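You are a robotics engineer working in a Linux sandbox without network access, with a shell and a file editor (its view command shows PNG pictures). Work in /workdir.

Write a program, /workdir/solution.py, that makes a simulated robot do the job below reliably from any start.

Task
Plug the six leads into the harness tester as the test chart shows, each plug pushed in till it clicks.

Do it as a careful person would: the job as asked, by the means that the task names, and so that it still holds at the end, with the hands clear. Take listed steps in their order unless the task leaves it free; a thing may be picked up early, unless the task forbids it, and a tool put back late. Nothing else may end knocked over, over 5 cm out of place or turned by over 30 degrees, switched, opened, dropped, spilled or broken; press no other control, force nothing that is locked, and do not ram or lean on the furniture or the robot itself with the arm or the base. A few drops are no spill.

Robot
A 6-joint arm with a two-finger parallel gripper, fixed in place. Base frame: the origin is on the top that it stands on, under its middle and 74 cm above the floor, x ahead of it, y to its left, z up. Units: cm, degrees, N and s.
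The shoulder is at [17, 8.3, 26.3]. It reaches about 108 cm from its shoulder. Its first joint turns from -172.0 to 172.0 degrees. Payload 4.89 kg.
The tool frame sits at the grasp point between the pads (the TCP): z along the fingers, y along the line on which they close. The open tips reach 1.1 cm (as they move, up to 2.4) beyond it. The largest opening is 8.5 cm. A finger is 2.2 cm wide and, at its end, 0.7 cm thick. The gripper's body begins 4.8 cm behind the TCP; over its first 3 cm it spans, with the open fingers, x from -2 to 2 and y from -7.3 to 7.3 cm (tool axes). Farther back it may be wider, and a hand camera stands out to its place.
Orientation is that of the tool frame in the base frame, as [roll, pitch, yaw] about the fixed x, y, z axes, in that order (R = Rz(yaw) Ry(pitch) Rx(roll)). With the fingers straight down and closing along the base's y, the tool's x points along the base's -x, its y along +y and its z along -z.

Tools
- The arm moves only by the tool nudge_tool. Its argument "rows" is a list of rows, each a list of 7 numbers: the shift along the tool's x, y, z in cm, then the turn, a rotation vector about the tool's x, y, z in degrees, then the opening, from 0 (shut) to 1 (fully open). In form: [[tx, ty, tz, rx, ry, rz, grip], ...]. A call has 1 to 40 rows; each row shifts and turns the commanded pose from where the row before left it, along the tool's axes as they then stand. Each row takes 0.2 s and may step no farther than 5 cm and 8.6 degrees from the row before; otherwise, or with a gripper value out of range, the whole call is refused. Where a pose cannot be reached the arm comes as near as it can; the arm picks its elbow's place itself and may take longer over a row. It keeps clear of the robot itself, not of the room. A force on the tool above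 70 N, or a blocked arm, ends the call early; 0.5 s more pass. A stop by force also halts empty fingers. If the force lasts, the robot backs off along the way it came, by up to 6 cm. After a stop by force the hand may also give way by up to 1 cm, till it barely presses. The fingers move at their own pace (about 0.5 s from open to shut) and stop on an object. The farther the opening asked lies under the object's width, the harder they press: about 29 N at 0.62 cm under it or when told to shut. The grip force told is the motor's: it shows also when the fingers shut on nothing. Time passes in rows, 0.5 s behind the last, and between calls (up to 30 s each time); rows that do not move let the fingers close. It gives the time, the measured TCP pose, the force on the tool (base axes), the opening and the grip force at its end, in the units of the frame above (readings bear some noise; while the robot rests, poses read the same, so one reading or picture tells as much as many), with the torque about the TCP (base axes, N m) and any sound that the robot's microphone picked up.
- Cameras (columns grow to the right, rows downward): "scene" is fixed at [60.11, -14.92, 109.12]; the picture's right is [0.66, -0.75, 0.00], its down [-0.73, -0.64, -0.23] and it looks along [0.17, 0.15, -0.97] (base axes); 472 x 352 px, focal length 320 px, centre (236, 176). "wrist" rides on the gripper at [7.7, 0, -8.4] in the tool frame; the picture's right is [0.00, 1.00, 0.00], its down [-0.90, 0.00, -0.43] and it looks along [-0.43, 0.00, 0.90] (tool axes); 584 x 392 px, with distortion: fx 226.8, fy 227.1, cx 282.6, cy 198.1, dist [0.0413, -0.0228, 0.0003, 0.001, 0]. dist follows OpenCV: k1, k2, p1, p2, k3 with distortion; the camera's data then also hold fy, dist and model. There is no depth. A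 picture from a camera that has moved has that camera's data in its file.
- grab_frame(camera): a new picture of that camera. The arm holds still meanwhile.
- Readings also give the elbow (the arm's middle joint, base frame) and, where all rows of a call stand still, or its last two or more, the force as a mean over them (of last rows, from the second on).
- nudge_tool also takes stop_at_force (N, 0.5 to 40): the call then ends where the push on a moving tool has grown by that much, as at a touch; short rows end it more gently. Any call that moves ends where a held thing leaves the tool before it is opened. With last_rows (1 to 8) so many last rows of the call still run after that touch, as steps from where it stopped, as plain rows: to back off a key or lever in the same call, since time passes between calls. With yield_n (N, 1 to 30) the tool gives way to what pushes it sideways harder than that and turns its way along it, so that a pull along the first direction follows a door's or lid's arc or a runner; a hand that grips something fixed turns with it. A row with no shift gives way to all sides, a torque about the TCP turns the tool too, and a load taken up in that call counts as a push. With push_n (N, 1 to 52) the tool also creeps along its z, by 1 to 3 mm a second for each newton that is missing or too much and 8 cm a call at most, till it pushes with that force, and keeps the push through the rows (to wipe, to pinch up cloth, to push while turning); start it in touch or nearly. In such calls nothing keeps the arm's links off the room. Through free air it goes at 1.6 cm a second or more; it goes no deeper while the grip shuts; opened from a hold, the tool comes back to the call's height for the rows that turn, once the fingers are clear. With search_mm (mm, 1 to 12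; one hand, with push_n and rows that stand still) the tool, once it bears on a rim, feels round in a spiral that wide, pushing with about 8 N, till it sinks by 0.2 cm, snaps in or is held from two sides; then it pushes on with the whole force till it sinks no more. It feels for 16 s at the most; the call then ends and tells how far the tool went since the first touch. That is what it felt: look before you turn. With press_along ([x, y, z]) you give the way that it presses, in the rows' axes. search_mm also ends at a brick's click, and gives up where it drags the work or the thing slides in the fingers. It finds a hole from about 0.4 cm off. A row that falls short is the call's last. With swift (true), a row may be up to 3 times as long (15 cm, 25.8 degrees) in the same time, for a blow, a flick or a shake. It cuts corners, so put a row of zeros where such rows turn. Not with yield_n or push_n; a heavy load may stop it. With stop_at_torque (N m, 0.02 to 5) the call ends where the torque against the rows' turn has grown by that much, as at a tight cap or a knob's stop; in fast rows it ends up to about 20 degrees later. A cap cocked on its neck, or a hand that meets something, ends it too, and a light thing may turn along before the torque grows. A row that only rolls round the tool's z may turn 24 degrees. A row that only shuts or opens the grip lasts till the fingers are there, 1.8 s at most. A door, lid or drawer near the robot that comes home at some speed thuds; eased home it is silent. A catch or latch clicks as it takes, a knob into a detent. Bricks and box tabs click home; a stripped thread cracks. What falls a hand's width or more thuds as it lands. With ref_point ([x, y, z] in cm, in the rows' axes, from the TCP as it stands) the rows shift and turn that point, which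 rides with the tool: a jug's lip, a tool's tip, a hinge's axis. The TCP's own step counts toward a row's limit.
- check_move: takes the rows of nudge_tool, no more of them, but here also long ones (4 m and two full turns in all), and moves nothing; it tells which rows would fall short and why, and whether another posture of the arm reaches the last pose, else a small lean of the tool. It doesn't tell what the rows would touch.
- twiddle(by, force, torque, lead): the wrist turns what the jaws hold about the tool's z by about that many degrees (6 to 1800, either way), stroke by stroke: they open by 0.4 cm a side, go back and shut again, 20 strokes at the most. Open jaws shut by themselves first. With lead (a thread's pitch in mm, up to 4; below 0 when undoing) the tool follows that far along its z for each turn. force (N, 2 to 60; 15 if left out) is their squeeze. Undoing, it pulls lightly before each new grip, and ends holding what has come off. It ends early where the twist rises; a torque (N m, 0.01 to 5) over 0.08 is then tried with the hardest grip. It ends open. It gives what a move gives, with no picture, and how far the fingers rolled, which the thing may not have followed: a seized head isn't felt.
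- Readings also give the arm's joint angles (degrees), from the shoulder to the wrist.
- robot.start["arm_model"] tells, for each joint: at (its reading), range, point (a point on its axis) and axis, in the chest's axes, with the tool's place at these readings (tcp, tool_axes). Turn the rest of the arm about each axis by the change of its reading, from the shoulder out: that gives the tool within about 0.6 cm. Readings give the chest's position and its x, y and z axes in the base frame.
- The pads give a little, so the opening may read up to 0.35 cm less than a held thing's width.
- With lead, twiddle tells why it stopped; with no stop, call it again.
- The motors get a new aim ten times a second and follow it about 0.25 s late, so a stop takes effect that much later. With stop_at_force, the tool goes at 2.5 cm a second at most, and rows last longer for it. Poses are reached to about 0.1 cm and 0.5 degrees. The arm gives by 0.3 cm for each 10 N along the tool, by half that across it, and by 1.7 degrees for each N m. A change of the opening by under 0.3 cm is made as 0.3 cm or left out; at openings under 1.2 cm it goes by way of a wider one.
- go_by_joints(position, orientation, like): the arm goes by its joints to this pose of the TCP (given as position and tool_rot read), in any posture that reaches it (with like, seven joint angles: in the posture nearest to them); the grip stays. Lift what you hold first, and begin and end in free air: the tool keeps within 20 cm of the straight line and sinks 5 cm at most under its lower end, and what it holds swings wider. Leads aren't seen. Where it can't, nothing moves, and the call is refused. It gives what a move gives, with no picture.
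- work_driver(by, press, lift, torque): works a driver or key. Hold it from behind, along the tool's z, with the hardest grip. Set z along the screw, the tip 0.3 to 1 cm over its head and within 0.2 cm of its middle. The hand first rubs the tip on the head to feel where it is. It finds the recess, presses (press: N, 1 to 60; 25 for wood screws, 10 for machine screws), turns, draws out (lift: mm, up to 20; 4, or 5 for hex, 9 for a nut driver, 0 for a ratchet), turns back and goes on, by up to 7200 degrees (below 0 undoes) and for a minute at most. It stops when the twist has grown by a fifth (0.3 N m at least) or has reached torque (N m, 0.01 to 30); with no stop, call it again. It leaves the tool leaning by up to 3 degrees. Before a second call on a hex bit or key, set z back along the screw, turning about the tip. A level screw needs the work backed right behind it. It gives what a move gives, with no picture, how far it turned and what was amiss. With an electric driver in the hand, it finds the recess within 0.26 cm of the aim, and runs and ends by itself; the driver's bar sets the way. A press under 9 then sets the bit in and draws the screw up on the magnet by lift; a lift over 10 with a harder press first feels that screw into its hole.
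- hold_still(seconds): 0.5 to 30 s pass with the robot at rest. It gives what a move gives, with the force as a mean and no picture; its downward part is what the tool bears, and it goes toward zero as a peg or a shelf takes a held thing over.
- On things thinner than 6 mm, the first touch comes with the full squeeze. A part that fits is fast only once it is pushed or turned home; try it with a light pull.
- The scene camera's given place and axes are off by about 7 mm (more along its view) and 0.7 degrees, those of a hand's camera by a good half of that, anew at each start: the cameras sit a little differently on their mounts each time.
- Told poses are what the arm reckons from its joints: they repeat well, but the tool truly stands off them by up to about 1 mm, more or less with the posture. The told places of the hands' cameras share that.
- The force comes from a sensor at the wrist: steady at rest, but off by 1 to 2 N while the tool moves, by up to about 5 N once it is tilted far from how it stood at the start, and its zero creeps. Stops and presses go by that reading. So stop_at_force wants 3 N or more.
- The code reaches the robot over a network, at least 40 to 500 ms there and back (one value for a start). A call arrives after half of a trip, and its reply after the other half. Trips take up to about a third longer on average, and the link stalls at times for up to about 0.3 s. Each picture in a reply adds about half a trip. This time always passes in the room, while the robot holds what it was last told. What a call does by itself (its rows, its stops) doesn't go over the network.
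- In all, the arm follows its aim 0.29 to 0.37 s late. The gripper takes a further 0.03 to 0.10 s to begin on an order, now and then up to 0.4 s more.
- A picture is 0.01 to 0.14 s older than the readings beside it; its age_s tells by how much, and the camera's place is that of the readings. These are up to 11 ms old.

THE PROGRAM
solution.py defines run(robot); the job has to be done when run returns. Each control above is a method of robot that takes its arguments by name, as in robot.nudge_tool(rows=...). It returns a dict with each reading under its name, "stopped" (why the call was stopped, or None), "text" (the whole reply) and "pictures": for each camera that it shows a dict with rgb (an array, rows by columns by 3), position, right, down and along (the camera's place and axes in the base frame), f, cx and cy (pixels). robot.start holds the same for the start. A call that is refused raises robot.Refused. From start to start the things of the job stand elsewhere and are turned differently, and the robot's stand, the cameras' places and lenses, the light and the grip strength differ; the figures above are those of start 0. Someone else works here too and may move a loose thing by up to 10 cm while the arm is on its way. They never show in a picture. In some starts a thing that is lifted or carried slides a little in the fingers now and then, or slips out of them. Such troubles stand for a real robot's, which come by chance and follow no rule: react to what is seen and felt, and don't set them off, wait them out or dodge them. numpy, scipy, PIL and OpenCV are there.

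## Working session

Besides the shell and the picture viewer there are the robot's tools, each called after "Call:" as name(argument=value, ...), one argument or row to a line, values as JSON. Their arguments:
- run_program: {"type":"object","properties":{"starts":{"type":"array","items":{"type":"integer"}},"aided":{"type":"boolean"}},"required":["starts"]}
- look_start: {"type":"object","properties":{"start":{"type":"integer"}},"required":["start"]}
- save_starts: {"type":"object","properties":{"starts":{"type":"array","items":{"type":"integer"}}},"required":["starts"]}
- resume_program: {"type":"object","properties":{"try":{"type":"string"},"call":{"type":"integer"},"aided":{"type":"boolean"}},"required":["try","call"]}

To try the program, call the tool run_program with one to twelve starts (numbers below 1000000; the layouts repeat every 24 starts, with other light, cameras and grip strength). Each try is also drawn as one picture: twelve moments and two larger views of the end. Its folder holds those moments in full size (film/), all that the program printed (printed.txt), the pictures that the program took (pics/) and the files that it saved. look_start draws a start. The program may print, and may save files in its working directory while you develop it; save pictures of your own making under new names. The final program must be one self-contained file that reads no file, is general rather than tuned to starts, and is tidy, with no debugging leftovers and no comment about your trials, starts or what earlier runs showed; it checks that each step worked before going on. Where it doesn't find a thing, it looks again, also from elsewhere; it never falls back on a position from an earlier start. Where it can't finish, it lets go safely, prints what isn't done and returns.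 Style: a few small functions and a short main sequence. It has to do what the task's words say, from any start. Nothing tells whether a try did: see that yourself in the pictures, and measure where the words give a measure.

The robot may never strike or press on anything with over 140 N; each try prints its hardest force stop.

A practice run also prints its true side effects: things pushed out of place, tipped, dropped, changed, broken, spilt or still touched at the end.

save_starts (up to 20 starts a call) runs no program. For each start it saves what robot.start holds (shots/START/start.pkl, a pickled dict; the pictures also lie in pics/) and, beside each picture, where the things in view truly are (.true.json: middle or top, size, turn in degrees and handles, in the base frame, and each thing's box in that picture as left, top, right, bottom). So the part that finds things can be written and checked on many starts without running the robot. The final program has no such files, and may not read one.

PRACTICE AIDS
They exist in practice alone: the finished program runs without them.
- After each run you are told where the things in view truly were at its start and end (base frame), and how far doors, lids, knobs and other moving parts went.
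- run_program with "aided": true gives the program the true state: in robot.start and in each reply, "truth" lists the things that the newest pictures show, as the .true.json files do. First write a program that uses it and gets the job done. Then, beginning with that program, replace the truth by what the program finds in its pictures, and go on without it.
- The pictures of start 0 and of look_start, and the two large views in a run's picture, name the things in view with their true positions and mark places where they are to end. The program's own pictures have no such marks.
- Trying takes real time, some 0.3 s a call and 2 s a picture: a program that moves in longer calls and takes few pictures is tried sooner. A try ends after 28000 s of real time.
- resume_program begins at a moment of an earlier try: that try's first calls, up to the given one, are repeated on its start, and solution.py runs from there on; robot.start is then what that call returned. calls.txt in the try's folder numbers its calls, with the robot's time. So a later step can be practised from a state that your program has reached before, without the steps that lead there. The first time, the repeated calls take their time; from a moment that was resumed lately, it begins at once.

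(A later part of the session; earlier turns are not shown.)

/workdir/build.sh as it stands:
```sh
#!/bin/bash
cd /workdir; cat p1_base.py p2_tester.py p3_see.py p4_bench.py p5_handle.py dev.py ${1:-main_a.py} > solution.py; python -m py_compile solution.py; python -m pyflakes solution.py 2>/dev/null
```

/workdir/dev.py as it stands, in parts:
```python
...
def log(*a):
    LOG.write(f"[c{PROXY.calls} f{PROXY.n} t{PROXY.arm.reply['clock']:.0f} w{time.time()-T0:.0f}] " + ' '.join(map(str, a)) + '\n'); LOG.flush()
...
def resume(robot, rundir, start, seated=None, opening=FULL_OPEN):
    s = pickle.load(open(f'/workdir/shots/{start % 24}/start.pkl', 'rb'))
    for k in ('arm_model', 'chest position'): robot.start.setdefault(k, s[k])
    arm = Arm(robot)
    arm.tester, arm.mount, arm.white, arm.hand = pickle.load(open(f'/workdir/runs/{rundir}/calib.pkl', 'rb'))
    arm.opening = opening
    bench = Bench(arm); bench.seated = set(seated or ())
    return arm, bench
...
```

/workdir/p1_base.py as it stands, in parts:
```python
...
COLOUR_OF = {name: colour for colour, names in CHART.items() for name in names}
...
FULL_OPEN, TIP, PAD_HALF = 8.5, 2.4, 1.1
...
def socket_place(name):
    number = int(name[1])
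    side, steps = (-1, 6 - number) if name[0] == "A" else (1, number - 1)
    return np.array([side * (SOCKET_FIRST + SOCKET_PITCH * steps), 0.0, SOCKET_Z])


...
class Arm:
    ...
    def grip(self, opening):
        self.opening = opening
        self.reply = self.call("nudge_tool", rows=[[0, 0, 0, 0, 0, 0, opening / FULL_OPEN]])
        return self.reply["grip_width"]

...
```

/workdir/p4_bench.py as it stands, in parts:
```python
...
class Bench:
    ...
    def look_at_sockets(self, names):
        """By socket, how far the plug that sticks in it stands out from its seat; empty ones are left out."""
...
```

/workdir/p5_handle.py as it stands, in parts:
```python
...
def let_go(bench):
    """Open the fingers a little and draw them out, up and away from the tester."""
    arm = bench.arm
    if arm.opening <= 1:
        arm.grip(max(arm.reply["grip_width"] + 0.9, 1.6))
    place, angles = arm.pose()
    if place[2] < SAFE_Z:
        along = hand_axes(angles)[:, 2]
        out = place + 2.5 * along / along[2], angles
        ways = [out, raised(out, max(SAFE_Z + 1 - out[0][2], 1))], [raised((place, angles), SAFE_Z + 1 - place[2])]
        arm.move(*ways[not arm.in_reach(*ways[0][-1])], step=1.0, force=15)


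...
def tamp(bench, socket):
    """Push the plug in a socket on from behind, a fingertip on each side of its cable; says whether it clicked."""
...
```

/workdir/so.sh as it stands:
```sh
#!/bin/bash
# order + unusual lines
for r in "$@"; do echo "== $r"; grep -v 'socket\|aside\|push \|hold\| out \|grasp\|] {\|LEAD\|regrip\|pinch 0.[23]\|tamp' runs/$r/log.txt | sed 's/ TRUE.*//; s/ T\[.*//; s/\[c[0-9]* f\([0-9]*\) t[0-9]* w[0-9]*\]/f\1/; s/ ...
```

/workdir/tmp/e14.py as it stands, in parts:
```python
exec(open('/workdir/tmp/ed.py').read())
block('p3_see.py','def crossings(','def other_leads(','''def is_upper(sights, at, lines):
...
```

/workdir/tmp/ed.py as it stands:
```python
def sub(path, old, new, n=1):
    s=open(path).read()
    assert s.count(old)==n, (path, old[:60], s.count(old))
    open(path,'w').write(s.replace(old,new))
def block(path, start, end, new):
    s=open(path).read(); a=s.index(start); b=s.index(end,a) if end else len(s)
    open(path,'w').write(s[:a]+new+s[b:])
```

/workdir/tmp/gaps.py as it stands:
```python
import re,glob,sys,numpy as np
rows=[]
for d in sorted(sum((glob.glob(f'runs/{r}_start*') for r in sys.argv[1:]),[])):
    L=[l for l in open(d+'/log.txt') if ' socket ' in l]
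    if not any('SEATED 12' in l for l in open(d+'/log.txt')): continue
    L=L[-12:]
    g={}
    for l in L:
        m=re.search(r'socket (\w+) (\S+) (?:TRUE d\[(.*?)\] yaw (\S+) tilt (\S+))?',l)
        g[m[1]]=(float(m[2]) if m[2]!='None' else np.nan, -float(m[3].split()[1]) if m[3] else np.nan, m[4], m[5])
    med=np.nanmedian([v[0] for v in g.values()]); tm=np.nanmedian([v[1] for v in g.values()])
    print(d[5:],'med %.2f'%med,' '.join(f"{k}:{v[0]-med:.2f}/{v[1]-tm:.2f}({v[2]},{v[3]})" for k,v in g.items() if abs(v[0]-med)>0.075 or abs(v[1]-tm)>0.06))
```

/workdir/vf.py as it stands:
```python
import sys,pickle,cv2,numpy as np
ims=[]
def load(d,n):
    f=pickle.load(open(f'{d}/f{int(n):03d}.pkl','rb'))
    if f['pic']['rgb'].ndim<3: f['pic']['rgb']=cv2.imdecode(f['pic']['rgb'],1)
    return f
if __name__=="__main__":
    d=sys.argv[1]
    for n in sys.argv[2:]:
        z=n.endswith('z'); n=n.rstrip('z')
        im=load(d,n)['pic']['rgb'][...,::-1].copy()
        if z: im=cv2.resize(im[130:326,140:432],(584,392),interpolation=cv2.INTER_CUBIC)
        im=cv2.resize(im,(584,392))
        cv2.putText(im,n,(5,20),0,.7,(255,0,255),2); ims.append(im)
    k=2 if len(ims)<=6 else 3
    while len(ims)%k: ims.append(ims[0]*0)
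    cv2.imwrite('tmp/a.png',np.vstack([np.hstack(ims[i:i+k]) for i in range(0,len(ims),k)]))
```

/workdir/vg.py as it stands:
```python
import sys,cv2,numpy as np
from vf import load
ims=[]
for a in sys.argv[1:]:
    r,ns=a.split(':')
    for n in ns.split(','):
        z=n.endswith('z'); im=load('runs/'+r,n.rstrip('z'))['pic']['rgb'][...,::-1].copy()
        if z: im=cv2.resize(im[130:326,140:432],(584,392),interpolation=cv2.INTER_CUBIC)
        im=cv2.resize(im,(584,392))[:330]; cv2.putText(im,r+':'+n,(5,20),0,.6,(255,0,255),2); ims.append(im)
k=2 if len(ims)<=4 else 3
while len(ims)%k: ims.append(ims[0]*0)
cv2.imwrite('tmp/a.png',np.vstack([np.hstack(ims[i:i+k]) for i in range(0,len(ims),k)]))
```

Call:
run_program(
  starts=[360,361,364,367,368,370,371,373,375,376,377,383],
  aided=true,
)

```text
start 360: the program ran to its end; ended at 917 s after 442 calls; force stops 0; side effects: none; picture: runs/048_start360/film.png
truly, at the start (base frame, cm): red lead middle [87.7, 4.2, 0.3]; red plug middle [79.6, 13.5, 0.8], turned 27.0 degrees; red plug middle [84.5, 16.2, 0.8], turned 28.0 degrees; blue lead middle [45.6, -8.7, 0.3]; blue plug middle [44.7, 3.7, 0.8], turned -9.0 degrees; blue plug middle [50.3, 2.8, 0.8], turned -9.0 degrees; yellow lead middle [100.0, -0.8, 0.3]; yellow plug middle [102.4, 11.4, 0.8], turned -24.0 degrees; yellow plug middle [107.5, 9.0, 0.8], turned -24.0 degrees; white lead middle [62.9, -6.7, 0.3]; white plug middle [57.2, 4.3, 0.8], turned 14.0 degrees; white plug middle [62.7, 5.7, 0.8], turned 14.0 degrees; orange lead middle [68.0, 1.7, 0.3]; orange plug middle [67.0, 14.6, 0.8], turned -28.0 degrees; orange plug middle [72.0, 11.9, 0.8], turned -28.0 degrees; black lead middle [90.7, -3.2, 0.4]
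truly, at the end (base frame, cm): red lead middle [67.6, 10.0, 2.3]; red plug middle [51.5, 18.1, 4.6], turned 0.0 degrees; red plug middle [83.7, 18.1, 4.5], turned 0.0 degrees; blue lead middle [67.7, 7.7, 2.6]; blue plug middle [55.7, 18.1, 4.6], turned 0.0 degrees; blue plug middle [79.5, 18.1, 4.6], turned 0.0 degrees; yellow lead middle [76.0, 9.8, 3.1]; yellow plug middle [59.9, 18.1, 4.6], turned 0.0 degrees; yellow plug middle [92.1, 18.1, 4.7], turned 0.0 degrees; white lead middle [80.2, 9.7, 3.2]; white plug middle [64.1, 18.1, 4.6], turned 0.0 degrees; white plug middle [96.3, 18.1, 4.6], turned 0.0 degrees; orange lead middle [84.6, 9.8, 3.1]; orange plug middle [68.3, 18.1, 4.6], turned 0.0 degrees; orange plug middle [100.5, 18.1, 4.6], turned 0.0 degrees; black lead middle [80.1, 6.7, 2.0]
Trouble: a call was refused: 1.1094117647058823 is not a number from 0 to 1.
All twelve plugs have clicked in and sit as the chart shows.

start 361: the program ran to its end; ended at 1179 s after 476 calls; force stops 0; side effects: none; picture: runs/048_start361/film.png
truly, at the start (base frame, cm): red lead middle [82.9, -1.9, 0.3]; red plug middle [78.8, 9.8, 0.8], turned 6.0 degrees; red plug middle [84.4, 10.4, 0.8], turned 6.0 degrees; blue lead middle [47.2, 4.9, 0.3]; blue plug middle [39.4, 14.5, 0.8], turned 26.0 degrees; blue plug middle [44.4, 17.0, 0.8], turned 26.0 degrees; yellow lead middle [96.7, -7.7, 0.3]; yellow plug middle [94.4, 4.5, 0.8], turned -3.0 degrees; yellow plug middle [100.0, 4.2, 0.8], turned -3.0 degrees; white lead middle [60.1, -5.9, 0.3]; white plug middle [57.5, 6.2, 0.8], turned -1.0 degrees; white plug middle [63.1, 6.1, 0.8], turned -1.0 degrees; orange lead middle [75.4, 4.9, 0.3]; orange plug middle [73.3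, 15.5, 0.8], turned 18.0 degrees; orange plug middle [78.6, 17.1, 0.8], turned 18.0 degrees; black lead middle [87.1, -9.2, 0.4]
truly, at the end (base frame, cm): red lead middle [67.7, 10.2, 2.1]; red plug middle [51.5, 18.1, 4.6], turned 0.0 degrees; red plug middle [83.7, 18.1, 4.6], turned 0.0 degrees; blue lead middle [68.0, 7.7, 2.7]; blue plug middle [55.7, 18.1, 4.5], turned 0.0 degrees; blue plug middle [79.5, 18.1, 4.6], turned 0.0 degrees; yellow lead middle [75.9, 10.0, 3.0]; yellow plug middle [92.1, 18.1, 4.6], turned 0.0 degrees; yellow plug middle [59.9, 18.1, 4.6], turned 0.0 degrees; white lead middle [80.2, 9.7, 3.5]; white plug middle [64.1, 18.1, 4.6], turned 0.0 degrees; white plug middle [96.3, 18.1, 4.6], turned 0.0 degrees; orange lead middle [83.5, 10.9, 2.4]; orange plug middle [68.3, 18.1, 4.6], turned 0.0 degrees; orange plug middle [100.5, 18.1, 4.5], turned 0.0 degrees; black lead middle [76.8, 10.8, 3.3]
All twelve plugs have clicked in and sit as the chart shows.

start 364: the program ran to its end; ended at 982 s after 417 calls; force stops 0; side effects: none; picture: runs/048_start364/film.png
truly, at the start (base frame, cm): red lead middle [87.5, -4.0, 0.3]; red plug middle [78.3, 4.4, 0.8], turned 35.0 degrees; red plug middle [82.9, 7.6, 0.8], turned 35.0 degrees; blue lead middle [38.5, 4.5, 0.3]; blue plug middle [42.2, 16.3, 0.8], turned -31.0 degrees; blue plug middle [47.1, 13.4, 0.8], turned -31.0 degrees; yellow lead middle [103.6, 5.0, 0.3]; yellow plug middle [105.0, 17.3, 0.8], turned -19.0 degrees; yellow plug middle [110.3, 15.4, 0.8], turned -19.0 degrees; white lead middle [52.9, -7.2, 0.3]; white plug middle [56.6, 4.6, 0.8], turned -30.0 degrees; white plug middle [61.4, 1.8, 0.8], turned -30.0 degrees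; orange lead middle [64.5, 0.9, 0.3]; orange plug middle [59.7, 12.4, 0.8], turned -28.0 degrees; orange plug middle [64.7, 9.8, 0.8], turned -28.0 degrees; black lead middle [85.0, 3.7, 0.9]
truly, at the end (base frame, cm): red lead middle [67.8, 10.0, 2.2]; red plug middle [51.5, 18.1, 4.6], turned 0.0 degrees; red plug middle [83.7, 18.1, 4.5], turned 0.0 degrees; blue lead middle [67.8, 7.6, 3.2]; blue plug middle [55.7, 18.1, 4.6], turned 0.0 degrees; blue plug middle [79.5, 18.1, 4.6], turned 0.0 degrees; yellow lead middle [75.9, 9.7, 3.4]; yellow plug middle [59.9, 18.1, 4.6], turned 0.0 degrees; yellow plug middle [92.1, 18.1, 4.6], turned 0.0 degrees; white lead middle [80.1, 9.7, 3.6]; white plug middle [64.1, 18.1, 4.6], turned 0.0 degrees; white plug middle [96.3, 18.1, 4.6], turned 0.0 degrees; orange lead middle [84.8, 11.0, 2.7]; orange plug middle [68.3, 18.1, 4.7], turned 0.0 degrees; orange plug middle [100.5, 18.1, 4.6], turned 0.0 degrees; black lead middle [80.7, 6.7, 2.3]
All twelve plugs have clicked in and sit as the chart shows.

start 367: the program ran to its end; ended at 1190 s after 525 calls; force stops 0; side effects: none; picture: runs/048_start367/film.png
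truly, at the start (base frame, cm): red lead middle [82.0, 0.5, 0.3]; red plug middle [82.6, 12.7, 0.8], turned -15.0 degrees; red plug middle [88.0, 11.7, 0.8], turned -17.0 degrees; blue lead middle [40.7, 0.7, 0.3]; blue plug middle [38.1, 12.8, 0.8], turned -1.0 degrees; blue plug middle [43.7, 12.7, 0.8], turned -1.0 degrees; yellow lead middle [99.2, -3.8, 0.5]; white lead middle [60.7, -7.1, 0.3]; white plug middle [57.9, 4.9, 0.8], turned 0.0 degrees; white plug middle [63.5, 4.9, 0.8], turned 0.0 degrees; orange lead middle [71.4, -5.4, 0.3]; orange plug middle [68.9, 6.8, 0.8], turned 2.0 degrees; orange plug middle [72.8, 6.5, 0.8], turned 7.0 degrees; black lead middle [103.5, -2.5, 0.4]; black plug middle [93.7, 5.2, 0.9], turned 40.0 degrees
truly, at the end (base frame, cm): red lead middle [67.6, 10.1, 2.2]; red plug middle [51.5, 18.1, 4.6], turned 0.0 degrees; red plug middle [83.7, 18.1, 4.5], turned 0.0 degrees; blue lead middle [67.6, 7.7, 2.4]; blue plug middle [55.7, 18.1, 4.6], turned 0.0 degrees; blue plug middle [79.5, 18.1, 4.6], turned 0.0 degrees; yellow lead middle [76.1, 9.9, 2.6]; yellow plug middle [59.9, 18.1, 4.6], turned 1.0 degrees; yellow plug middle [92.1, 18.1, 4.6], turned -1.0 degrees; white lead middle [80.2, 9.8, 3.1]; white plug middle [64.1, 18.1, 4.6], turned 0.0 degrees; white plug middle [96.3, 18.1, 4.6], turned 0.0 degrees; orange lead middle [84.5, 9.7, 3.1]; orange plug middle [68.3, 18.1, 4.6], turned 0.0 degrees; orange plug middle [100.5, 18.1, 4.6], turned 0.0 degrees; black lead middle [80.7, 7.2, 2.0]
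All twelve plugs have clicked in and sit as the chart shows.

start 368: the program ran to its end; ended at 1025 s after 452 calls; force stops 0; side effects: none; picture: runs/048_start368/film.png
truly, at the start (base frame, cm): red lead middle [51.8, -3.5, 0.4]; red plug middle [46.1, -14.5, 0.8], turned 139.0 degrees; red plug middle [41.9, -10.9, 0.8], turned 139.0 degrees; blue lead middle [73.7, -41.4, 0.3]; blue plug middle [70.6, -53.4, 0.8], turned 152.0 degrees; yellow lead middle [41.2, 20.7, 0.3]; yellow plug middle [36.9, 9.1, 0.8], turned 146.0 degrees; yellow plug middle [32.2, 12.2, 0.8], turned 146.0 degrees; white lead middle [74.4, -12.7, 0.4]; white plug middle [71.9, -24.8, 0.8], turned 155.0 degrees; white plug middle [66.8, -22.5, 0.9], turned 157.0 degrees; orange lead middle [62.7, -18.9, 0.3]; orange plug middle [52.6, -26.2, 0.8], turned 113.0 degrees; orange plug middle [50.4, -21.1, 0.8], turned 113.0 degrees; black lead middle [51.4, 1.1, 0.4]; black plug middle [39.5, -3.8, 0.8], turned 103.0 degrees
truly, at the end (base frame, cm): red lead middle [58.2, -22.7, 3.0]; red plug middle [63.9, -40.0, 4.6], turned 135.0 degrees; red plug middle [41.2, -17.3, 4.6], turned 135.0 degrees; blue lead middle [59.7, -21.2, 2.7]; blue plug middle [61.0, -37.1, 4.6], turned 135.0 degrees; blue plug middle [44.1, -20.3, 4.6], turned 135.0 degrees; yellow lead middle [52.6, -16.8, 3.6]; yellow plug middle [58.0, -34.1, 4.6], turned 135.0 degrees; yellow plug middle [35.2, -11.4, 4.6], turned 135.0 degrees; white lead middle [49.6, -13.9, 3.4]; white plug middle [55.0, -31.1, 4.6], turned 135.0 degrees; white plug middle [32.2, -8.4, 4.6], turned 135.0 degrees; orange lead middle [46.5, -11.6, 2.7]; orange plug middle [52.1, -28.2, 4.6], turned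 135.0 degrees; orange plug middle [29.3, -5.4, 4.6], turned 135.0 degrees; black lead middle [52.6, -13.3, 2.3]
All twelve plugs have clicked in and sit as the chart shows.

start 370: the program ran to its end; ended at 1113 s after 490 calls; force stops 0; side effects: none; picture: runs/048_start370/film.png
truly, at the start (base frame, cm): red lead middle [74.7, 4.6, 0.4]; red plug middle [77.8, 16.6, 0.8], turned -26.0 degrees; red plug middle [82.7, 14.1, 0.8], turned -28.0 degrees; blue lead middle [44.6, 2.7, 0.3]; blue plug middle [42.6, 15.0, 0.8], turned -4.0 degrees; blue plug middle [48.2, 14.6, 0.8], turned -4.0 degrees; yellow lead middle [102.3, -2.4, 0.3]; yellow plug middle [104.0, 9.9, 0.8], turned -21.0 degrees; yellow plug middle [109.2, 7.9, 0.8], turned -21.0 degrees; white lead middle [58.7, -4.3, 0.3]; white plug middle [53.3, 6.8, 0.8], turned 13.0 degrees; white plug middle [58.7, 8.1, 0.8], turned 13.0 degrees; orange lead middle [76.6, -4.3, 0.4]; orange plug middle [70.1, 6.5, 0.8], turned 21.0 degrees; orange plug middle [72.8, 6.6, 1.2], turned 36.0 degrees; black lead middle [92.1, -2.8, 0.3]
truly, at the end (base frame, cm): red lead middle [68.6, 13.3, 3.9]; red plug middle [83.7, 18.1, 4.6], turned 180.0 degrees; red plug middle [51.7, 18.0, 4.6], turned 6.0 degrees; blue lead middle [67.8, 7.7, 2.7]; blue plug middle [55.7, 18.1, 4.6], turned 0.0 degrees; blue plug middle [79.5, 18.1, 4.6], turned 0.0 degrees; yellow lead middle [75.9, 9.7, 3.3]; yellow plug middle [59.9, 18.1, 4.6], turned 0.0 degrees; yellow plug middle [92.1, 18.1, 4.6], turned 0.0 degrees; white lead middle [80.2, 9.7, 3.4]; white plug middle [64.1, 18.1, 4.6], turned 0.0 degrees; white plug middle [96.3, 18.1, 4.6], turned 0.0 degrees; orange lead middle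 [84.5, 11.2, 2.5]; orange plug middle [68.3, 18.1, 4.6], turned 0.0 degrees; orange plug middle [100.5, 18.1, 4.6], turned 0.0 degrees; black lead middle [80.3, 6.7, 2.3]
All twelve plugs have clicked in and sit as the chart shows.

start 371: the program ran to its end; ended at 1235 s after 572 calls; force stops 0; side effects: none; picture: runs/048_start371/film.png
truly, at the start (base frame, cm): red lead middle [82.1, 2.3, 0.3]; red plug middle [81.0, 14.6, 0.8], turned -8.0 degrees; red plug middle [86.5, 13.9, 0.8], turned -8.0 degrees; blue lead middle [40.4, 0.8, 0.3]; blue plug middle [39.3, 13.2, 0.8], turned -8.0 degrees; blue plug middle [44.8, 12.4, 0.8], turned -8.0 degrees; yellow lead middle [99.4, -7.0, 0.5]; yellow plug middle [103.2, 4.4, 0.8], turned -38.0 degrees; yellow plug middle [109.0, 1.6, 0.8], turned -33.0 degrees; white lead middle [56.0, -1.6, 0.3]; white plug middle [52.6, 10.3, 0.8], turned 3.0 degrees; white plug middle [58.2, 10.6, 0.8], turned 3.0 degrees; orange lead middle [69.2, 0.4, 0.3]; orange plug middle [65.6, 12.3, 0.8], turned 4.0 degrees; orange plug middle [71.2, 12.6, 0.8], turned 4.0 degrees; black lead middle [98.4, -7.6, 0.5]
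truly, at the end (base frame, cm): red lead middle [67.7, 10.5, 2.5]; red plug middle [51.5, 18.1, 4.7], turned 0.0 degrees; red plug middle [83.7, 18.1, 4.6], turned -1.0 degrees; blue lead middle [67.6, 7.8, 2.4]; blue plug middle [55.7, 18.1, 4.6], turned 0.0 degrees; blue plug middle [79.5, 18.1, 4.6], turned 0.0 degrees; yellow lead middle [75.5, 12.3, 2.9]; yellow plug middle [59.9, 18.1, 4.6], turned 0.0 degrees; yellow plug middle [92.1, 18.1, 4.6], turned 0.0 degrees; white lead middle [80.2, 10.0, 2.6]; white plug middle [64.1, 18.1, 4.6], turned 0.0 degrees; white plug middle [96.3, 18.1, 4.6], turned 0.0 degrees; orange lead middle [84.4, 10.0, 2.4]; orange plug middle [68.3, 18.1, 4.6], turned 0.0 degrees; orange plug middle [100.5, 18.1, 4.6], turned 0.0 degrees; black lead middle [82.2, 14.2, 2.7]
All twelve plugs have clicked in and sit as the chart shows.

start 373: the program ran to its end; ended at 1059 s after 517 calls; force stops 0; side effects: none; picture: runs/048_start373/film.png
truly, at the start (base frame, cm): red lead middle [82.9, -3.8, 0.4]; red plug middle [84.2, 8.6, 0.8], turned 6.0 degrees; blue lead middle [50.9, -7.7, 0.3]; blue plug middle [45.9, 3.7, 0.8], turned 10.0 degrees; blue plug middle [51.4, 4.7, 0.8], turned 10.0 degrees; yellow lead middle [100.5, -2.5, 0.3]; yellow plug middle [102.5, 9.8, 0.8], turned -22.0 degrees; yellow plug middle [107.7, 7.7, 0.8], turned -22.0 degrees; white lead middle [61.8, 4.7, 0.3]; white plug middle [56.2, 15.9, 0.8], turned 14.0 degrees; white plug middle [61.6, 17.1, 0.8], turned 14.0 degrees; orange lead middle [79.8, 2.4, 0.3]; black lead middle [85.7, 3.2, 0.5]
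truly, at the end (base frame, cm): red lead middle [68.6, 10.0, 2.8]; red plug middle [51.6, 18.0, 4.6], turned 4.0 degrees; red plug middle [83.6, 18.0, 4.6], turned -4.0 degrees; blue lead middle [67.8, 7.6, 2.8]; blue plug middle [55.7, 18.1, 4.6], turned 0.0 degrees; blue plug middle [79.5, 18.1, 4.6], turned 0.0 degrees; yellow lead middle [76.0, 9.6, 3.8]; yellow plug middle [59.9, 18.1, 4.6], turned 0.0 degrees; yellow plug middle [92.1, 18.1, 4.6], turned 0.0 degrees; white lead middle [80.1, 9.6, 3.3]; white plug middle [64.1, 18.1, 4.6], turned 0.0 degrees; white plug middle [96.3, 18.1, 4.6], turned 0.0 degrees; orange lead middle [84.3, 10.9, 3.4]; orange plug middle [68.3, 18.1, 4.6], turned 0.0 degrees; orange plug middle [100.5, 18.1, 4.6], turned 0.0 degrees; black lead middle [80.4, 7.1, 2.0]
All twelve plugs have clicked in and sit as the chart shows.

start 375: the program ran to its end; ended at 1826 s after 935 calls; force stops 0; side effects: none; picture: runs/048_start375/film.png
truly, at the start (base frame, cm): red lead middle [85.0, 1.0, 0.3]; red plug middle [80.5, 12.6, 0.8], turned 8.0 degrees; red plug middle [86.0, 13.4, 0.8], turned 8.0 degrees; blue lead middle [36.8, -1.7, 0.3]; blue plug middle [40.1, 10.2, 0.8], turned -29.0 degrees; blue plug middle [45.0, 7.5, 0.8], turned -29.0 degrees; yellow lead middle [105.4, 1.5, 0.4]; white lead middle [52.7, 0.7, 0.3]; white plug middle [52.8, 13.1, 0.8], turned -13.0 degrees; white plug middle [58.2, 11.8, 0.8], turned -13.0 degrees; orange lead middle [67.0, 1.7, 0.3]; orange plug middle [65.5, 14.0, 0.8], turned -6.0 degrees; orange plug middle [71.1, 13.4, 0.8], turned -6.0 degrees; black lead middle [100.9, 3.6, 0.5]; black plug middle [91.5, 11.6, 0.8], turned 35.0 degrees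; black plug middle [95.9, 15.0, 0.8], turned 35.0 degrees
truly, at the end (base frame, cm): red lead middle [67.8, 10.5, 2.4]; red plug middle [51.5, 18.1, 4.6], turned 0.0 degrees; red plug middle [83.8, 18.0, 4.5], turned 2.0 degrees; blue lead middle [67.6, 7.8, 2.4]; blue plug middle [55.7, 18.1, 4.6], turned 0.0 degrees; blue plug middle [79.5, 18.1, 4.6], turned 0.0 degrees; yellow lead middle [76.0, 9.8, 2.5]; yellow plug middle [59.9, 18.1, 4.6], turned 1.0 degrees; yellow plug middle [92.1, 18.1, 4.6], turned 0.0 degrees; white lead middle [80.2, 9.9, 2.9]; white plug middle [64.1, 18.1, 4.6], turned 0.0 degrees; white plug middle [96.3, 18.1, 4.6], turned 0.0 degrees; orange lead middle [84.4, 9.9, 2.8]; orange plug middle [68.3, 18.1, 4.6], turned 0.0 degrees; orange plug middle [100.5, 18.1, 4.6], turned 0.0 degrees; black lead middle [79.8, 8.6, 2.0]
All twelve plugs have clicked in and sit as the chart shows.

start 376: the program ran to its end; ended at 1048 s after 431 calls; force stops 0; side effects: none; picture: runs/048_start376/film.png
truly, at the start (base frame, cm): red lead middle [88.7, 2.4, 0.3]; red plug middle [79.4, 10.7, 0.8], turned 35.0 degrees; red plug middle [84.0, 13.9, 0.8], turned 35.0 degrees; blue lead middle [36.8, -1.5, 0.3]; blue plug middle [41.0, 10.1, 0.8], turned -33.0 degrees; blue plug middle [45.7, 7.1, 0.8], turned -33.0 degrees; yellow lead middle [105.6, -2.9, 0.3]; yellow plug middle [102.8, 9.2, 0.8], turned 0.0 degrees; yellow plug middle [108.4, 9.2, 0.8], turned 0.0 degrees; white lead middle [54.0, 4.5, 0.3]; white plug middle [56.5, 16.6, 0.8], turned -25.0 degrees; white plug middle [61.6, 14.3, 0.8], turned -25.0 degrees; orange lead middle [70.1, -2.1, 0.3]; orange plug middle [66.6, 9.8, 0.8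], turned 3.0 degrees; orange plug middle [72.2, 10.1, 0.8], turned 3.0 degrees; black lead middle [99.2, 3.7, 0.3]
truly, at the end (base frame, cm): red lead middle [67.6, 10.0, 2.5]; red plug middle [51.5, 18.1, 4.6], turned 0.0 degrees; red plug middle [83.7, 18.1, 4.6], turned 0.0 degrees; blue lead middle [67.7, 7.7, 2.5]; blue plug middle [55.7, 18.1, 4.6], turned 0.0 degrees; blue plug middle [79.5, 18.1, 4.6], turned 0.0 degrees; yellow lead middle [76.0, 9.7, 3.1]; yellow plug middle [59.9, 18.1, 4.6], turned 0.0 degrees; yellow plug middle [92.1, 18.1, 4.6], turned 0.0 degrees; white lead middle [80.2, 9.8, 3.2]; white plug middle [64.1, 18.1, 4.6], turned 0.0 degrees; white plug middle [96.3, 18.1, 4.6], turned 0.0 degrees; orange lead middle [84.4, 9.8, 3.0]; orange plug middle [68.3, 18.1, 4.6], turned 0.0 degrees; orange plug middle [100.5, 18.1, 4.6], turned 0.0 degrees; black lead middle [78.9, 7.0, 2.0]
All twelve plugs have clicked in and sit as the chart shows.

start 377: the program ran to its end; ended at 1536 s after 791 calls; force stops 0; side effects: none; picture: runs/048_start377/film.png
truly, at the start (base frame, cm): red lead middle [86.1, 0.7, 0.3]; red plug middle [78.3, 9.7, 0.8], turned 35.0 degrees; red plug middle [82.9, 13.0, 0.8], turned 36.0 degrees; blue lead middle [43.4, 2.9, 0.3]; blue plug middle [39.7, 14.7, 0.8], turned 4.0 degrees; blue plug middle [45.3, 15.1, 0.8], turned 4.0 degrees; yellow lead middle [102.2, -14.0, 0.0]; yellow plug middle [106.0, -1.8, 0.8], turned -4.0 degrees; white lead middle [62.1, -4.4, 0.3]; white plug middle [57.4, 7.1, 0.8], turned 9.0 degrees; white plug middle [62.9, 7.9, 0.8], turned 9.0 degrees; orange lead middle [71.0, 3.7, 0.3]; orange plug middle [65.7, 15.0, 0.8], turned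 12.0 degrees; orange plug middle [71.2, 16.2, 0.8], turned 12.0 degrees; black lead middle [95.2, -5.1, 0.5]; black plug middle [89.1, 6.1, 0.8], turned 16.0 degrees
truly, at the end (base frame, cm): red lead middle [67.6, 10.1, 2.4]; red plug middle [51.5, 18.1, 4.6], turned 0.0 degrees; red plug middle [83.7, 18.1, 4.6], turned 0.0 degrees; blue lead middle [67.7, 7.8, 2.5]; blue plug middle [55.7, 18.1, 4.6], turned 0.0 degrees; blue plug middle [79.5, 18.1, 4.6], turned 0.0 degrees; yellow lead middle [75.9, 9.8, 2.5]; yellow plug middle [59.9, 18.1, 4.6], turned 1.0 degrees; yellow plug middle [92.1, 18.1, 4.6], turned 0.0 degrees; white lead middle [80.2, 9.8, 3.1]; white plug middle [64.1, 18.1, 4.6], turned 0.0 degrees; white plug middle [96.3, 18.1, 4.6], turned 0.0 degrees; orange lead middle [84.4, 9.8, 2.9]; orange plug middle [68.3, 18.1, 4.6], turned 0.0 degrees; orange plug middle [100.5, 18.1, 4.6], turned 0.0 degrees; black lead middle [80.1, 8.5, 2.3]
All twelve plugs have clicked in and sit as the chart shows.

start 383: the program ran to its end; ended at 858 s after 411 calls; force stops 0; side effects: none; picture: runs/048_start383/film.png
truly, at the start (base frame, cm): red lead middle [78.7, 1.8, 0.3]; red plug middle [79.9, 14.1, 0.8], turned -19.0 degrees; red plug middle [85.2, 12.4, 0.8], turned -19.0 degrees; blue lead middle [42.0, -10.7, 0.3]; blue plug middle [45.3, 1.3, 0.8], turned -28.0 degrees; blue plug middle [50.2, -1.4, 0.8], turned -28.0 degrees; yellow lead middle [105.0, 1.1, 0.3]; yellow plug middle [101.9, 13.2, 0.8], turned 1.0 degrees; yellow plug middle [107.5, 13.3, 0.8], turned 1.0 degrees; white lead middle [59.1, -0.7, 0.3]; white plug middle [51.2, 9.1, 0.8], turned 28.0 degrees; white plug middle [56.4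, 11.2, 0.8], turned 23.0 degrees; orange lead middle [69.7, -5.7, 0.3]; orange plug middle [69.9, 6.4, 0.8], turned -14.0 degrees; orange plug middle [74.7, 5.8, 0.8], turned -15.0 degrees; black lead middle [95.1, -4.9, 0.3]
truly, at the end (base frame, cm): red lead middle [67.6, 10.0, 2.5]; red plug middle [51.5, 18.1, 4.6], turned 0.0 degrees; red plug middle [83.7, 18.1, 4.6], turned 0.0 degrees; blue lead middle [67.8, 7.7, 2.7]; blue plug middle [55.7, 18.1, 4.6], turned 0.0 degrees; blue plug middle [79.5, 18.1, 4.6], turned 0.0 degrees; yellow lead middle [76.0, 9.7, 3.2]; yellow plug middle [59.9, 18.1, 4.6], turned 0.0 degrees; yellow plug middle [92.1, 18.1, 4.6], turned 0.0 degrees; white lead middle [80.2, 9.7, 3.4]; white plug middle [64.1, 18.1, 4.6], turned 0.0 degrees; white plug middle [96.3, 18.1, 4.6], turned 0.0 degrees; orange lead middle [84.4, 9.7, 3.3]; orange plug middle [68.3, 18.1, 4.6], turned 0.0 degrees; orange plug middle [100.5, 18.1, 4.6], turned 0.0 degrees; black lead middle [80.3, 6.7, 2.2]
All twelve plugs have clicked in and sit as the chart shows.
```

```bash
cd /workdir; mkdir -p old/v8c && cp p*.py main_a.py dev.py old/v8c/; W=120 ./so.sh 048_start360 048_start370 048_start373; python tmp/gaps.py 048
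```

```text
== 048_start360
f12 ORDER red0.0<bla bla1.2 yel0.0 ora1.6(drag [ -5 -21]) whi0.9(drag [-12 -20]) blu0.0
f17 ORDER red0.0<bla bla1.2 yel0.0 ora1.4(drag [ -4 -21]) whi0.7 blu0.0
f22 ORDER red0.0<bla bla1.2 yel0.0 ora0.7 whi0.7 blu0.0
f25 red A1 [ 3.53 -5.95] [26.9] 0.84 0.39
f30 red B2 [ 1.96 -10.52] [-23.2] 0.86 0.23
f37 ORDER bla0.0 yel0.0 ora0.4 whi0.2 blu0.0
f40 black A6 [ 12.93 -10.77] [-23.2] 0.84 0.07 
f45 black B3 [ 20.64 -13.63] [-67.8] 0.84 0.04 
f48 failed the gave way in the fingers at B3
f48 lay down [ 20.4 -13.7 0.8] [-70] 0
f48 !gave way in the fingers at B3
f53 black B3 [ 19.81 -13.79] [-70.5] 0.83 0.0 
f60 ORDER ora0.0 whi0.0 blu0.0 yel0.4(drag [ 25 -12])
f60 !there is no way to a pose
f65 ORDER yel0.0 ora0.4 whi0.2 blu0.0
f68 yellow A3 [26.4 -8.14] [-24.8] 0.9 0.0
f73 yellow B4 [ 10.33 -18.25] [-74.2] 0.89 0.29
f80 ORDER ora0.0 whi0.0 blu0.0
f83 orange B6 [ -8.49 -19.06] [4.3] 0.71 0.61
f91 orange A5 [ 0.5 -20.7 0.8] [74.6] 0.85 0.3
f98 ORDER whi0.0 blu0.0
f101 white B5 [-12.74 -17.72] [10.8] 0.92 0.09
f106 white A4 [ -6.02 -21.07] [89.3] 0.92 0.0
f113 ORDER blu0.0
f116 blue B1 [-25.74 -16.69] [-9.3] 0.9 0.07
f121 blue A2 [-22.07 -18.43] [83.5] 0.86 0.01
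f130 SEATED 12 []
== 048_start370
f12 ORDER ora0.0<red red3.0<ora bla0.6(drag [ 13 -18]) whi0.6(drag [-21 -18]) blu0.2(drag [-28 -11]) yel0.0
f17 ORDER ora0.0<red red3.0<ora bla0.6(drag [ 13 -18]) whi0.4 blu0.3(drag [-34 -9]) yel0.0
f22 ORDER ora0.0<red red3.0<ora bla0.6(drag [ 13 -18]) whi0.4 blu0.0 yel0.0
f27 ORDER ora0.0<red red3.0<ora bla0.4 whi0.4 blu0.0 yel0.0
f30 orange B6 [ -3.34 -13.02 1.33] [37.1 -0 5.4] 0.64 0.86
f32 pull orange nose 0.5 0.32 [orange] [ -7.4 -10.9 2.6] [36] lift 0.3 by [-4.7 0.2]
f32 pinch 1.4
f35 orange B6 [ -3.64 -12.58 1.27] [40.7 -0 0.1] 0.86 0.51
f40 orange A5 [ -6.7 -15.56] [78.4] 0.84 0.46
f47 ORDER red0.0 bla0.0 whi0.4 blu0.0 yel0.0
f50 red A1 [ 0.29 -2.34] [-14.2] 0.75 0.16
f51 lay down [ -1.7 -22.1 0.8] [-23] 30
f54 red A1 [ 9 -12.34 0.98] [-82.7 17.8 -1.8] 0.85 0.2
f59 red B2 [-17.71 -19.75 1.14] [103.5 -0 -15.8] 0.86 1.65
f61 pull red nose 0.13 0.08 [white] [-17.9 -19.8 3.1] [104 0 24] lift 0.3 by [-4.9 -5.3]
f61 pinch 1.88
f61 pull stopped p[-19.05 -21.07 3.49] a[109.3 -0.1 23.9] F[ 0.7 -0.2 0.6]
f64 red B2 [-18.15 -20.01 1.01] [97.9 -0 -7.9] 0.85 0.88
f71 ORDER bla0.0 yel0.0 whi0.0 blu0.0
f74 black A6 [ 13.03 -18.95] [4.7] 0.81 0.04 
f79 black B3 [ 18.16 -18.12] [-76.1] 0.79 0.0 
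f86 ORDER yel0.0 whi0.0 blu0.0
f89 yellow A3 [28 -9.66] [-21.1] 0.89 0.12
f94 yellow B4 [ 10.73 -19.92] [-78.8] 0.87 0.16
f101 ORDER whi0.0 blu0.0
f104 white B5 [-16.16 -17.26] [9.9] 0.89 0.02
f109 white A4 [ -5.82 -22.51] [95.9] 0.89 0.0
f116 ORDER blu0.0
f119 blue B1 [-28.79 -10.47] [-5.1] 0.88 0.06
f124 blue A2 [-21.68 -17.2] [79] 0.86 0.01
f140 SEATED 12 []
== 048_start373
f12 ORDER bla0.0 red2.2<bla ora3.9<bla<red whi0.7(drag [-17 -21]) blu0.0 yel0.0
f17 ORDER bla0.0 red2.2 ora3.9<bla<red whi0.4 blu0.0 yel0.0
f20 black A6 [ 8.09 -4.35] [-1.5] 0.77 0.05
f25 black B3 [13.35 -4.98] [-20.8] 0.8 0.11
f32 ORDER red0.0 ora1.9<red whi0.4 blu0.0 yel0.0
f35 red A1 [ 2.35 -11.73] [8.8] 0.83 1.02
f37 pull red 1.33 0.14 [] [ 3 -16 2.5] [9 0 5] lift 4.0 by [-7.5 -0.4]
f37 pull stopped p[ -4.41 -16.32 2.96] a[44.2 -0.2 5.1] F[-0 0.7 1.7]
f40 red A1 [ -5.04 -13.15] [49.7] 0.82 0.5
f46 red B2 [ 4.13 -11.64] [-36.4] 0.83 0.53
f54 ORDER ora0.0 whi0.0 blu0.0 yel0.0
f58 orange B6 [ 1.06 -2.34] [2.8] 0.85 0.18
f63 orange A5 [-11.25 -2.42] [66.8] 0.76 None
f65 pull orange 2.14 0.67 [] [-3.6 -6.6 2.7] [34 0 25] lift 0.7 by [ 5.9 -5.3]
f65 pull stopped p[-1.63 -8.21 3.49] a[34 0.1 25.1] F[-0.1 0.9 0.7]
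f68 orange A5 [-8.65 -2.09] [49.5] 0.75 2.05
f70 pull orange 2.16 0.74 [] [-4.9 -5.8 2.5] [24 0 45] lift 0.7 by [ 4.7 -6.1]
f70 !fingers came down on something
f75 orange A5 [-8.64 -2.04] [49] 0.74 2.05
f77 pull orange 1.9 0.44 [] [-2.8 -7.2 2.7] [66 0 25] lift 0.7 by [ 1.9 -4.8]
f80 orange A5 [-7.14 -9.05] [73.9] 0.69 0.55
f81 lay down [ -3.7 -12.5 0.8] [86] 30
f84 orange A5 [ -5.59 -12.7 1.9 ] [ 98.1 -22.2 -23.2] 0.8 0.04
f85 lay down [ -5.5 -12.7 2 ] [ 97 -22 -23] 30
f88 orange A5 [ -6.11 -10.93 1.11] [ 54.7 0 -13.1] 0.87 0.5
f95 ORDER whi0.0 blu0.0 yel0.0
f98 white B5 [-10.73 -18.06] [1.6] 0.88 0.03
f103 white A4 [ -5.64 -20.99] [90.8] 0.89 0.01
f110 ORDER blu0.0 yel0.0
f113 blue B1 [-24.58 -14.85] [10.3] 0.87 0.06
f118 blue A2 [-21.58 -18.42] [81.6] 0.88 0.01
f125 ORDER yel0.0
f128 yellow A3 [26.55 -9.73] [-22.4] 0.89 0.05
f133 yellow B4 [ 9.99 -19.5] [-86.1] 0.88 0.24
f149 SEATED 12 []
048_start360 med 0.02 A6:-0.09/nan(None,None)
048_start361 med -0.01 
048_start364 med 0.02 A6:-0.09/0.00(0,90)
048_start367 med 0.02 
048_start368 med -0.03 B1:0.02/-0.07(0,90) B3:-0.08/0.00(0,90) B4:0.02/-0.08(0,90) B5:-0.05/-0.08(0,90)
048_start370 med 0.05 A1:0.03/0.09(6,90)
048_start371 med 0.01 A6:-0.08/nan(None,None) B3:-0.08/nan(None,None)
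048_start373 med 0.05 A1:0.00/0.12(4,90) B2:0.09/0.08(-4,89)
048_start375 med 0.02 B2:0.09/0.10(2,93)
048_start376 med 0.02 
048_start377 med 0.02 A6:-0.09/nan(None,None) B5:0.09/0.02(-0,91)
048_start383 med 0.02 A6:-0.09/0.00(-0,90)
```

```bash
cd /workdir && python vg.py 048_start370:25,45,49,58,69,139 048_start373:10,30,52,56,93,148
```

```text
(no output)
```

View /workdir/tmp/a.png

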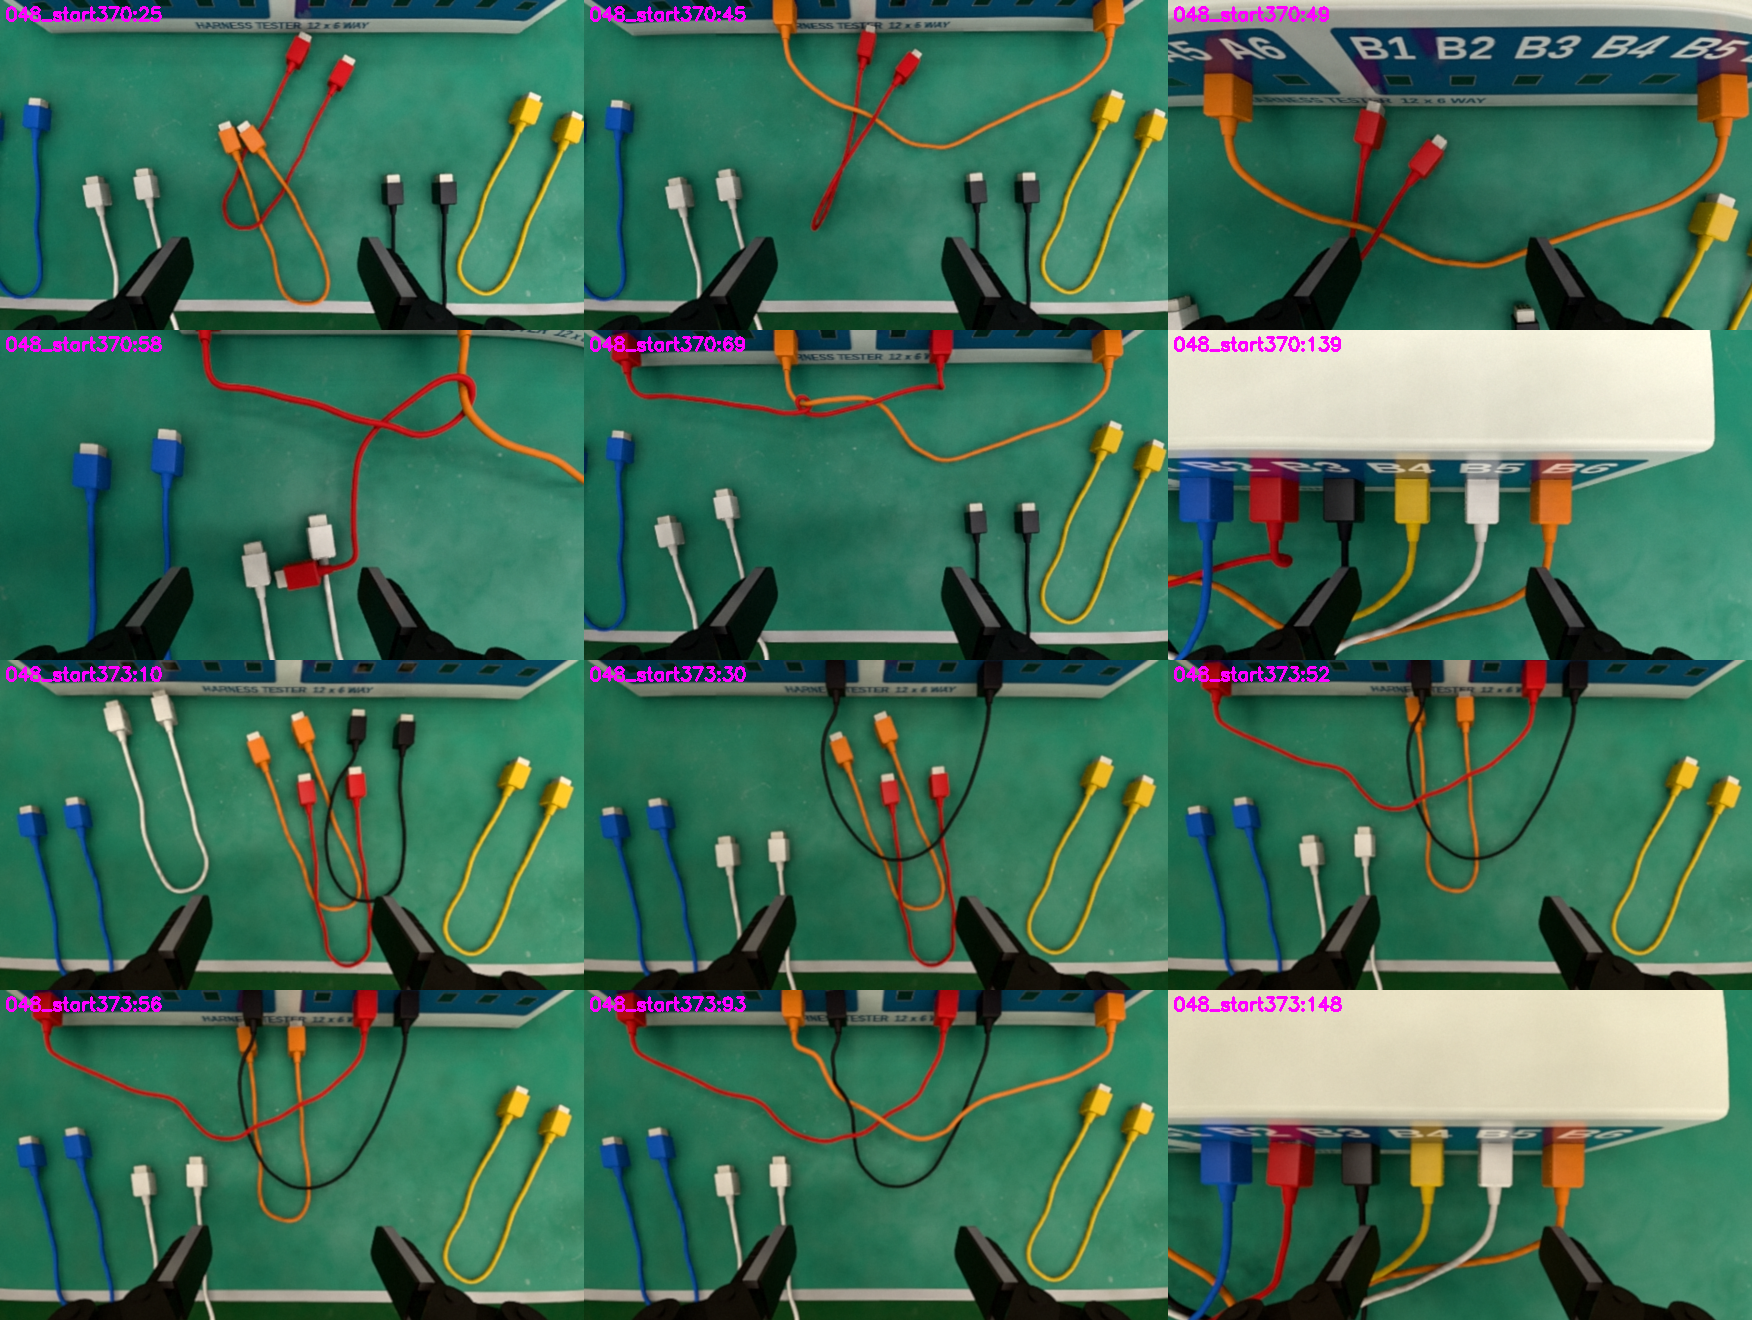

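```bash
cd /workdir && for s in 370 373 375; do echo == $s; grep 'tamp\|socket \(A1\|B2\)\|heard' runs/048_start$s/log.txt | cut -c1-130 | tail -12; done; cat seat.py | head -30; python seat.py runs/048_start373 2>&1 | tail -12
```

```text
== 370
[c128 f37 t277 w335] tamp B6 [] p[24.41 -4.62  6.14] a
[c463 f128 t1081 w929] socket A1 0.05 TRUE d[ 0.16  0.08 -0.05] yaw 6 tilt 90 z [3.8, 5.4]
[c469 f131 t1087 w933] socket B2 0.05 TRUE d[-0.04  0.17 -0.05] yaw 180 tilt 90 z [3.8, 5.4]
[c477 f135 t1096 w937] socket A1 0.08 TRUE d[ 0.16  0.08 -0.05] yaw 6 tilt 90 z [3.8, 5.4]
[c483 f138 t1102 w940] socket B2 0.05 TRUE d[-0.04  0.17 -0.05] yaw 180 tilt 90 z [3.8, 5.4]
== 373
[c206 f60 t442 w500] tamp B6 [] p[24.25 -4.9   6.09] a
[c483 f137 t1022 w980] socket A1 0.08 TRUE d[ 0.03 -0.19 -0.05] yaw 4 tilt 90 z [3.8, 5.4]
[c489 f140 t1026 w983] socket B2 0.08 TRUE d[-0.17 -0.15 -0.05] yaw -4 tilt 89 z [3.8, 5.5]
[c498 f142 t1040 w994] tamp A6 [] p[-3.55 -4.91  6.12] a
[c505 f144 t1048 w1001] socket A1 0.05 TRUE d[ 0.03 -0.19 -0.05] yaw 4 tilt 90 z [3.8, 5.4]
[c511 f147 t1052 w1004] socket B2 0.14 TRUE d[-0.17 -0.15 -0.05] yaw -4 tilt 89 z [3.8, 5.5]
== 375
[c164 f47 t352 w426] tamp A3 [] p[-16.06  -3.45   6.09
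[c517 f172 t973 w909] tamp A6 [] p[-3.44 -3.54  6.14] a
[c773 f248 t1494 w1257] tamp B6 [] p[24.33 -4.84  6.01] a
[c900 f285 t1785 w1448] socket A1 0.02 TRUE d[-0.   -0.15 -0.05] yaw 0 tilt 90 z [3.8, 5.4]
[c906 f288 t1790 w1451] socket B2 0.08 TRUE d[ 0.1  -0.25 -0.15] yaw 2 tilt 93 z [3.6, 5.4]
[c915 f290 t1803 w1459] tamp B4 [] p[16.15 -4.84  6.11] a
[c922 f292 t1812 w1464] socket A1 0.02 TRUE d[-0.   -0.15 -0.05] yaw 0 tilt 90 z [3.8, 5.4]
[c928 f295 t1817 w1467] socket B2 0.11 TRUE d[ 0.1  -0.25 -0.15] yaw 2 tilt 93 z [3.6, 5.4]
import sys,glob,pickle,numpy as np
from scipy.spatial.transform import Rotation as R
d=sys.argv[1]
def sp(name):
    n=int(name[1]); s,k=(-1,6-n) if name[0]=='A' else (1,n-1); return s*(3.5+4.2*k)
state={}
for fn in sorted(glob.glob(d+'/f[0-9]*.pkl')):
    f=pickle.load(open(fn,'rb')); t=f['tester']
    for x in f['truth'] or []:
        if x['name'].endswith(' plug') and 'yaw' in x:
            p=R.from_euler('z',-t[2],degrees=True).as_matrix()@(np.array(x['centre'])-[t[0],t[1],0])
            c=x['name'].split()[0]
            for s,col in f['seated'].items():
                if col==c and abs(p[0]-sp(s))<1 and p[1]>-3.5 and p[2]>3:
                    v=(round(p[1],1),round(p[2],1),round((x['yaw']-t[2]+180)%360-180),x['tilt'])
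                    if s not in state or abs(state[s][0][0]-v[0])>.11 or abs(state[s][0][2]-v[2])>1 or abs(state[s][0][3]-v[3])>1: print(fn[-8:],f['call'],s,c,v); state[s]=[v,fn]
                    state[s][1]=fn[-8:]
print({s:v[1] for s,v in state.items()})
f078.pkl 266 A6 black (np.float64(-1.7), np.float64(4.4), -1, 95)
f083.pkl 286 A6 black (np.float64(-1.7), np.float64(4.7), 4, 88)
f091.pkl 320 A5 orange (np.float64(-1.5), np.float64(4.6), 0, 89)
f106.pkl 369 A4 white (np.float64(-1.5), np.float64(4.6), 0, 90)
f108.pkl 373 B5 white (np.float64(-1.5), np.float64(4.6), 0, 90)
f116.pkl 399 B1 blue (np.float64(-1.5), np.float64(4.6), 0, 90)
f121.pkl 418 A2 blue (np.float64(-1.5), np.float64(4.6), 0, 89)
f136.pkl 481 A3 yellow (np.float64(-1.5), np.float64(4.6), 0, 90)
f139.pkl 487 B4 yellow (np.float64(-1.5), np.float64(4.6), 0, 90)
f143.pkl 503 A5 orange (np.float64(-1.5), np.float64(4.6), 0, 91)
f144.pkl 505 A6 black (np.float64(-1.5), np.float64(4.6), 0, 90)
{'A6': 'f148.pkl', 'B3': 'f149.pkl', 'A1': 'f145.pkl', 'B2': 'f148.pkl', 'B6': 'f149.pkl', 'A5': 'f147.pkl', 'A4': 'f147.pkl', 'B5': 'f149.pkl', 'B1': 'f148.pkl', 'A2': 'f146.pkl', 'A3': 'f146.pkl', 'B4': 'f149.pkl'}
```

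```bash
cd /workdir && python - <<'E'
exec(open('/workdir/tmp/ed.py').read())
sub('p5_handle.py','''    if arm.opening <= 1:
        arm.grip(max(arm.reply["grip_width"] + 0.9, 1.6))
''','''    if arm.opening <= 1:
        arm.grip(np.clip(arm.reply["grip_width"] + 0.9, 1.6, FULL_OPEN))
''')
E
cat > main_x.py <<'E'
def run(robot):
    arm, bench = resume(robot, '048_start373', 373, list(COLOUR_OF))
    for name in sorted(COLOUR_OF, key=lambda name: socket_place(name)[0]):
        try:
            tamp(bench, name)
        except Trouble as t:
            log("TROUBLE", t); let_go(bench)
    bench.look_at_sockets(COLOUR_OF)
E
./build.sh main_x.py; tail -3 runs/048_start373/calls.txt
```

```text
515 1055.2 s grab_frame
516 1057.6 s nudge_tool
517 1058.8 s nudge_tool
```

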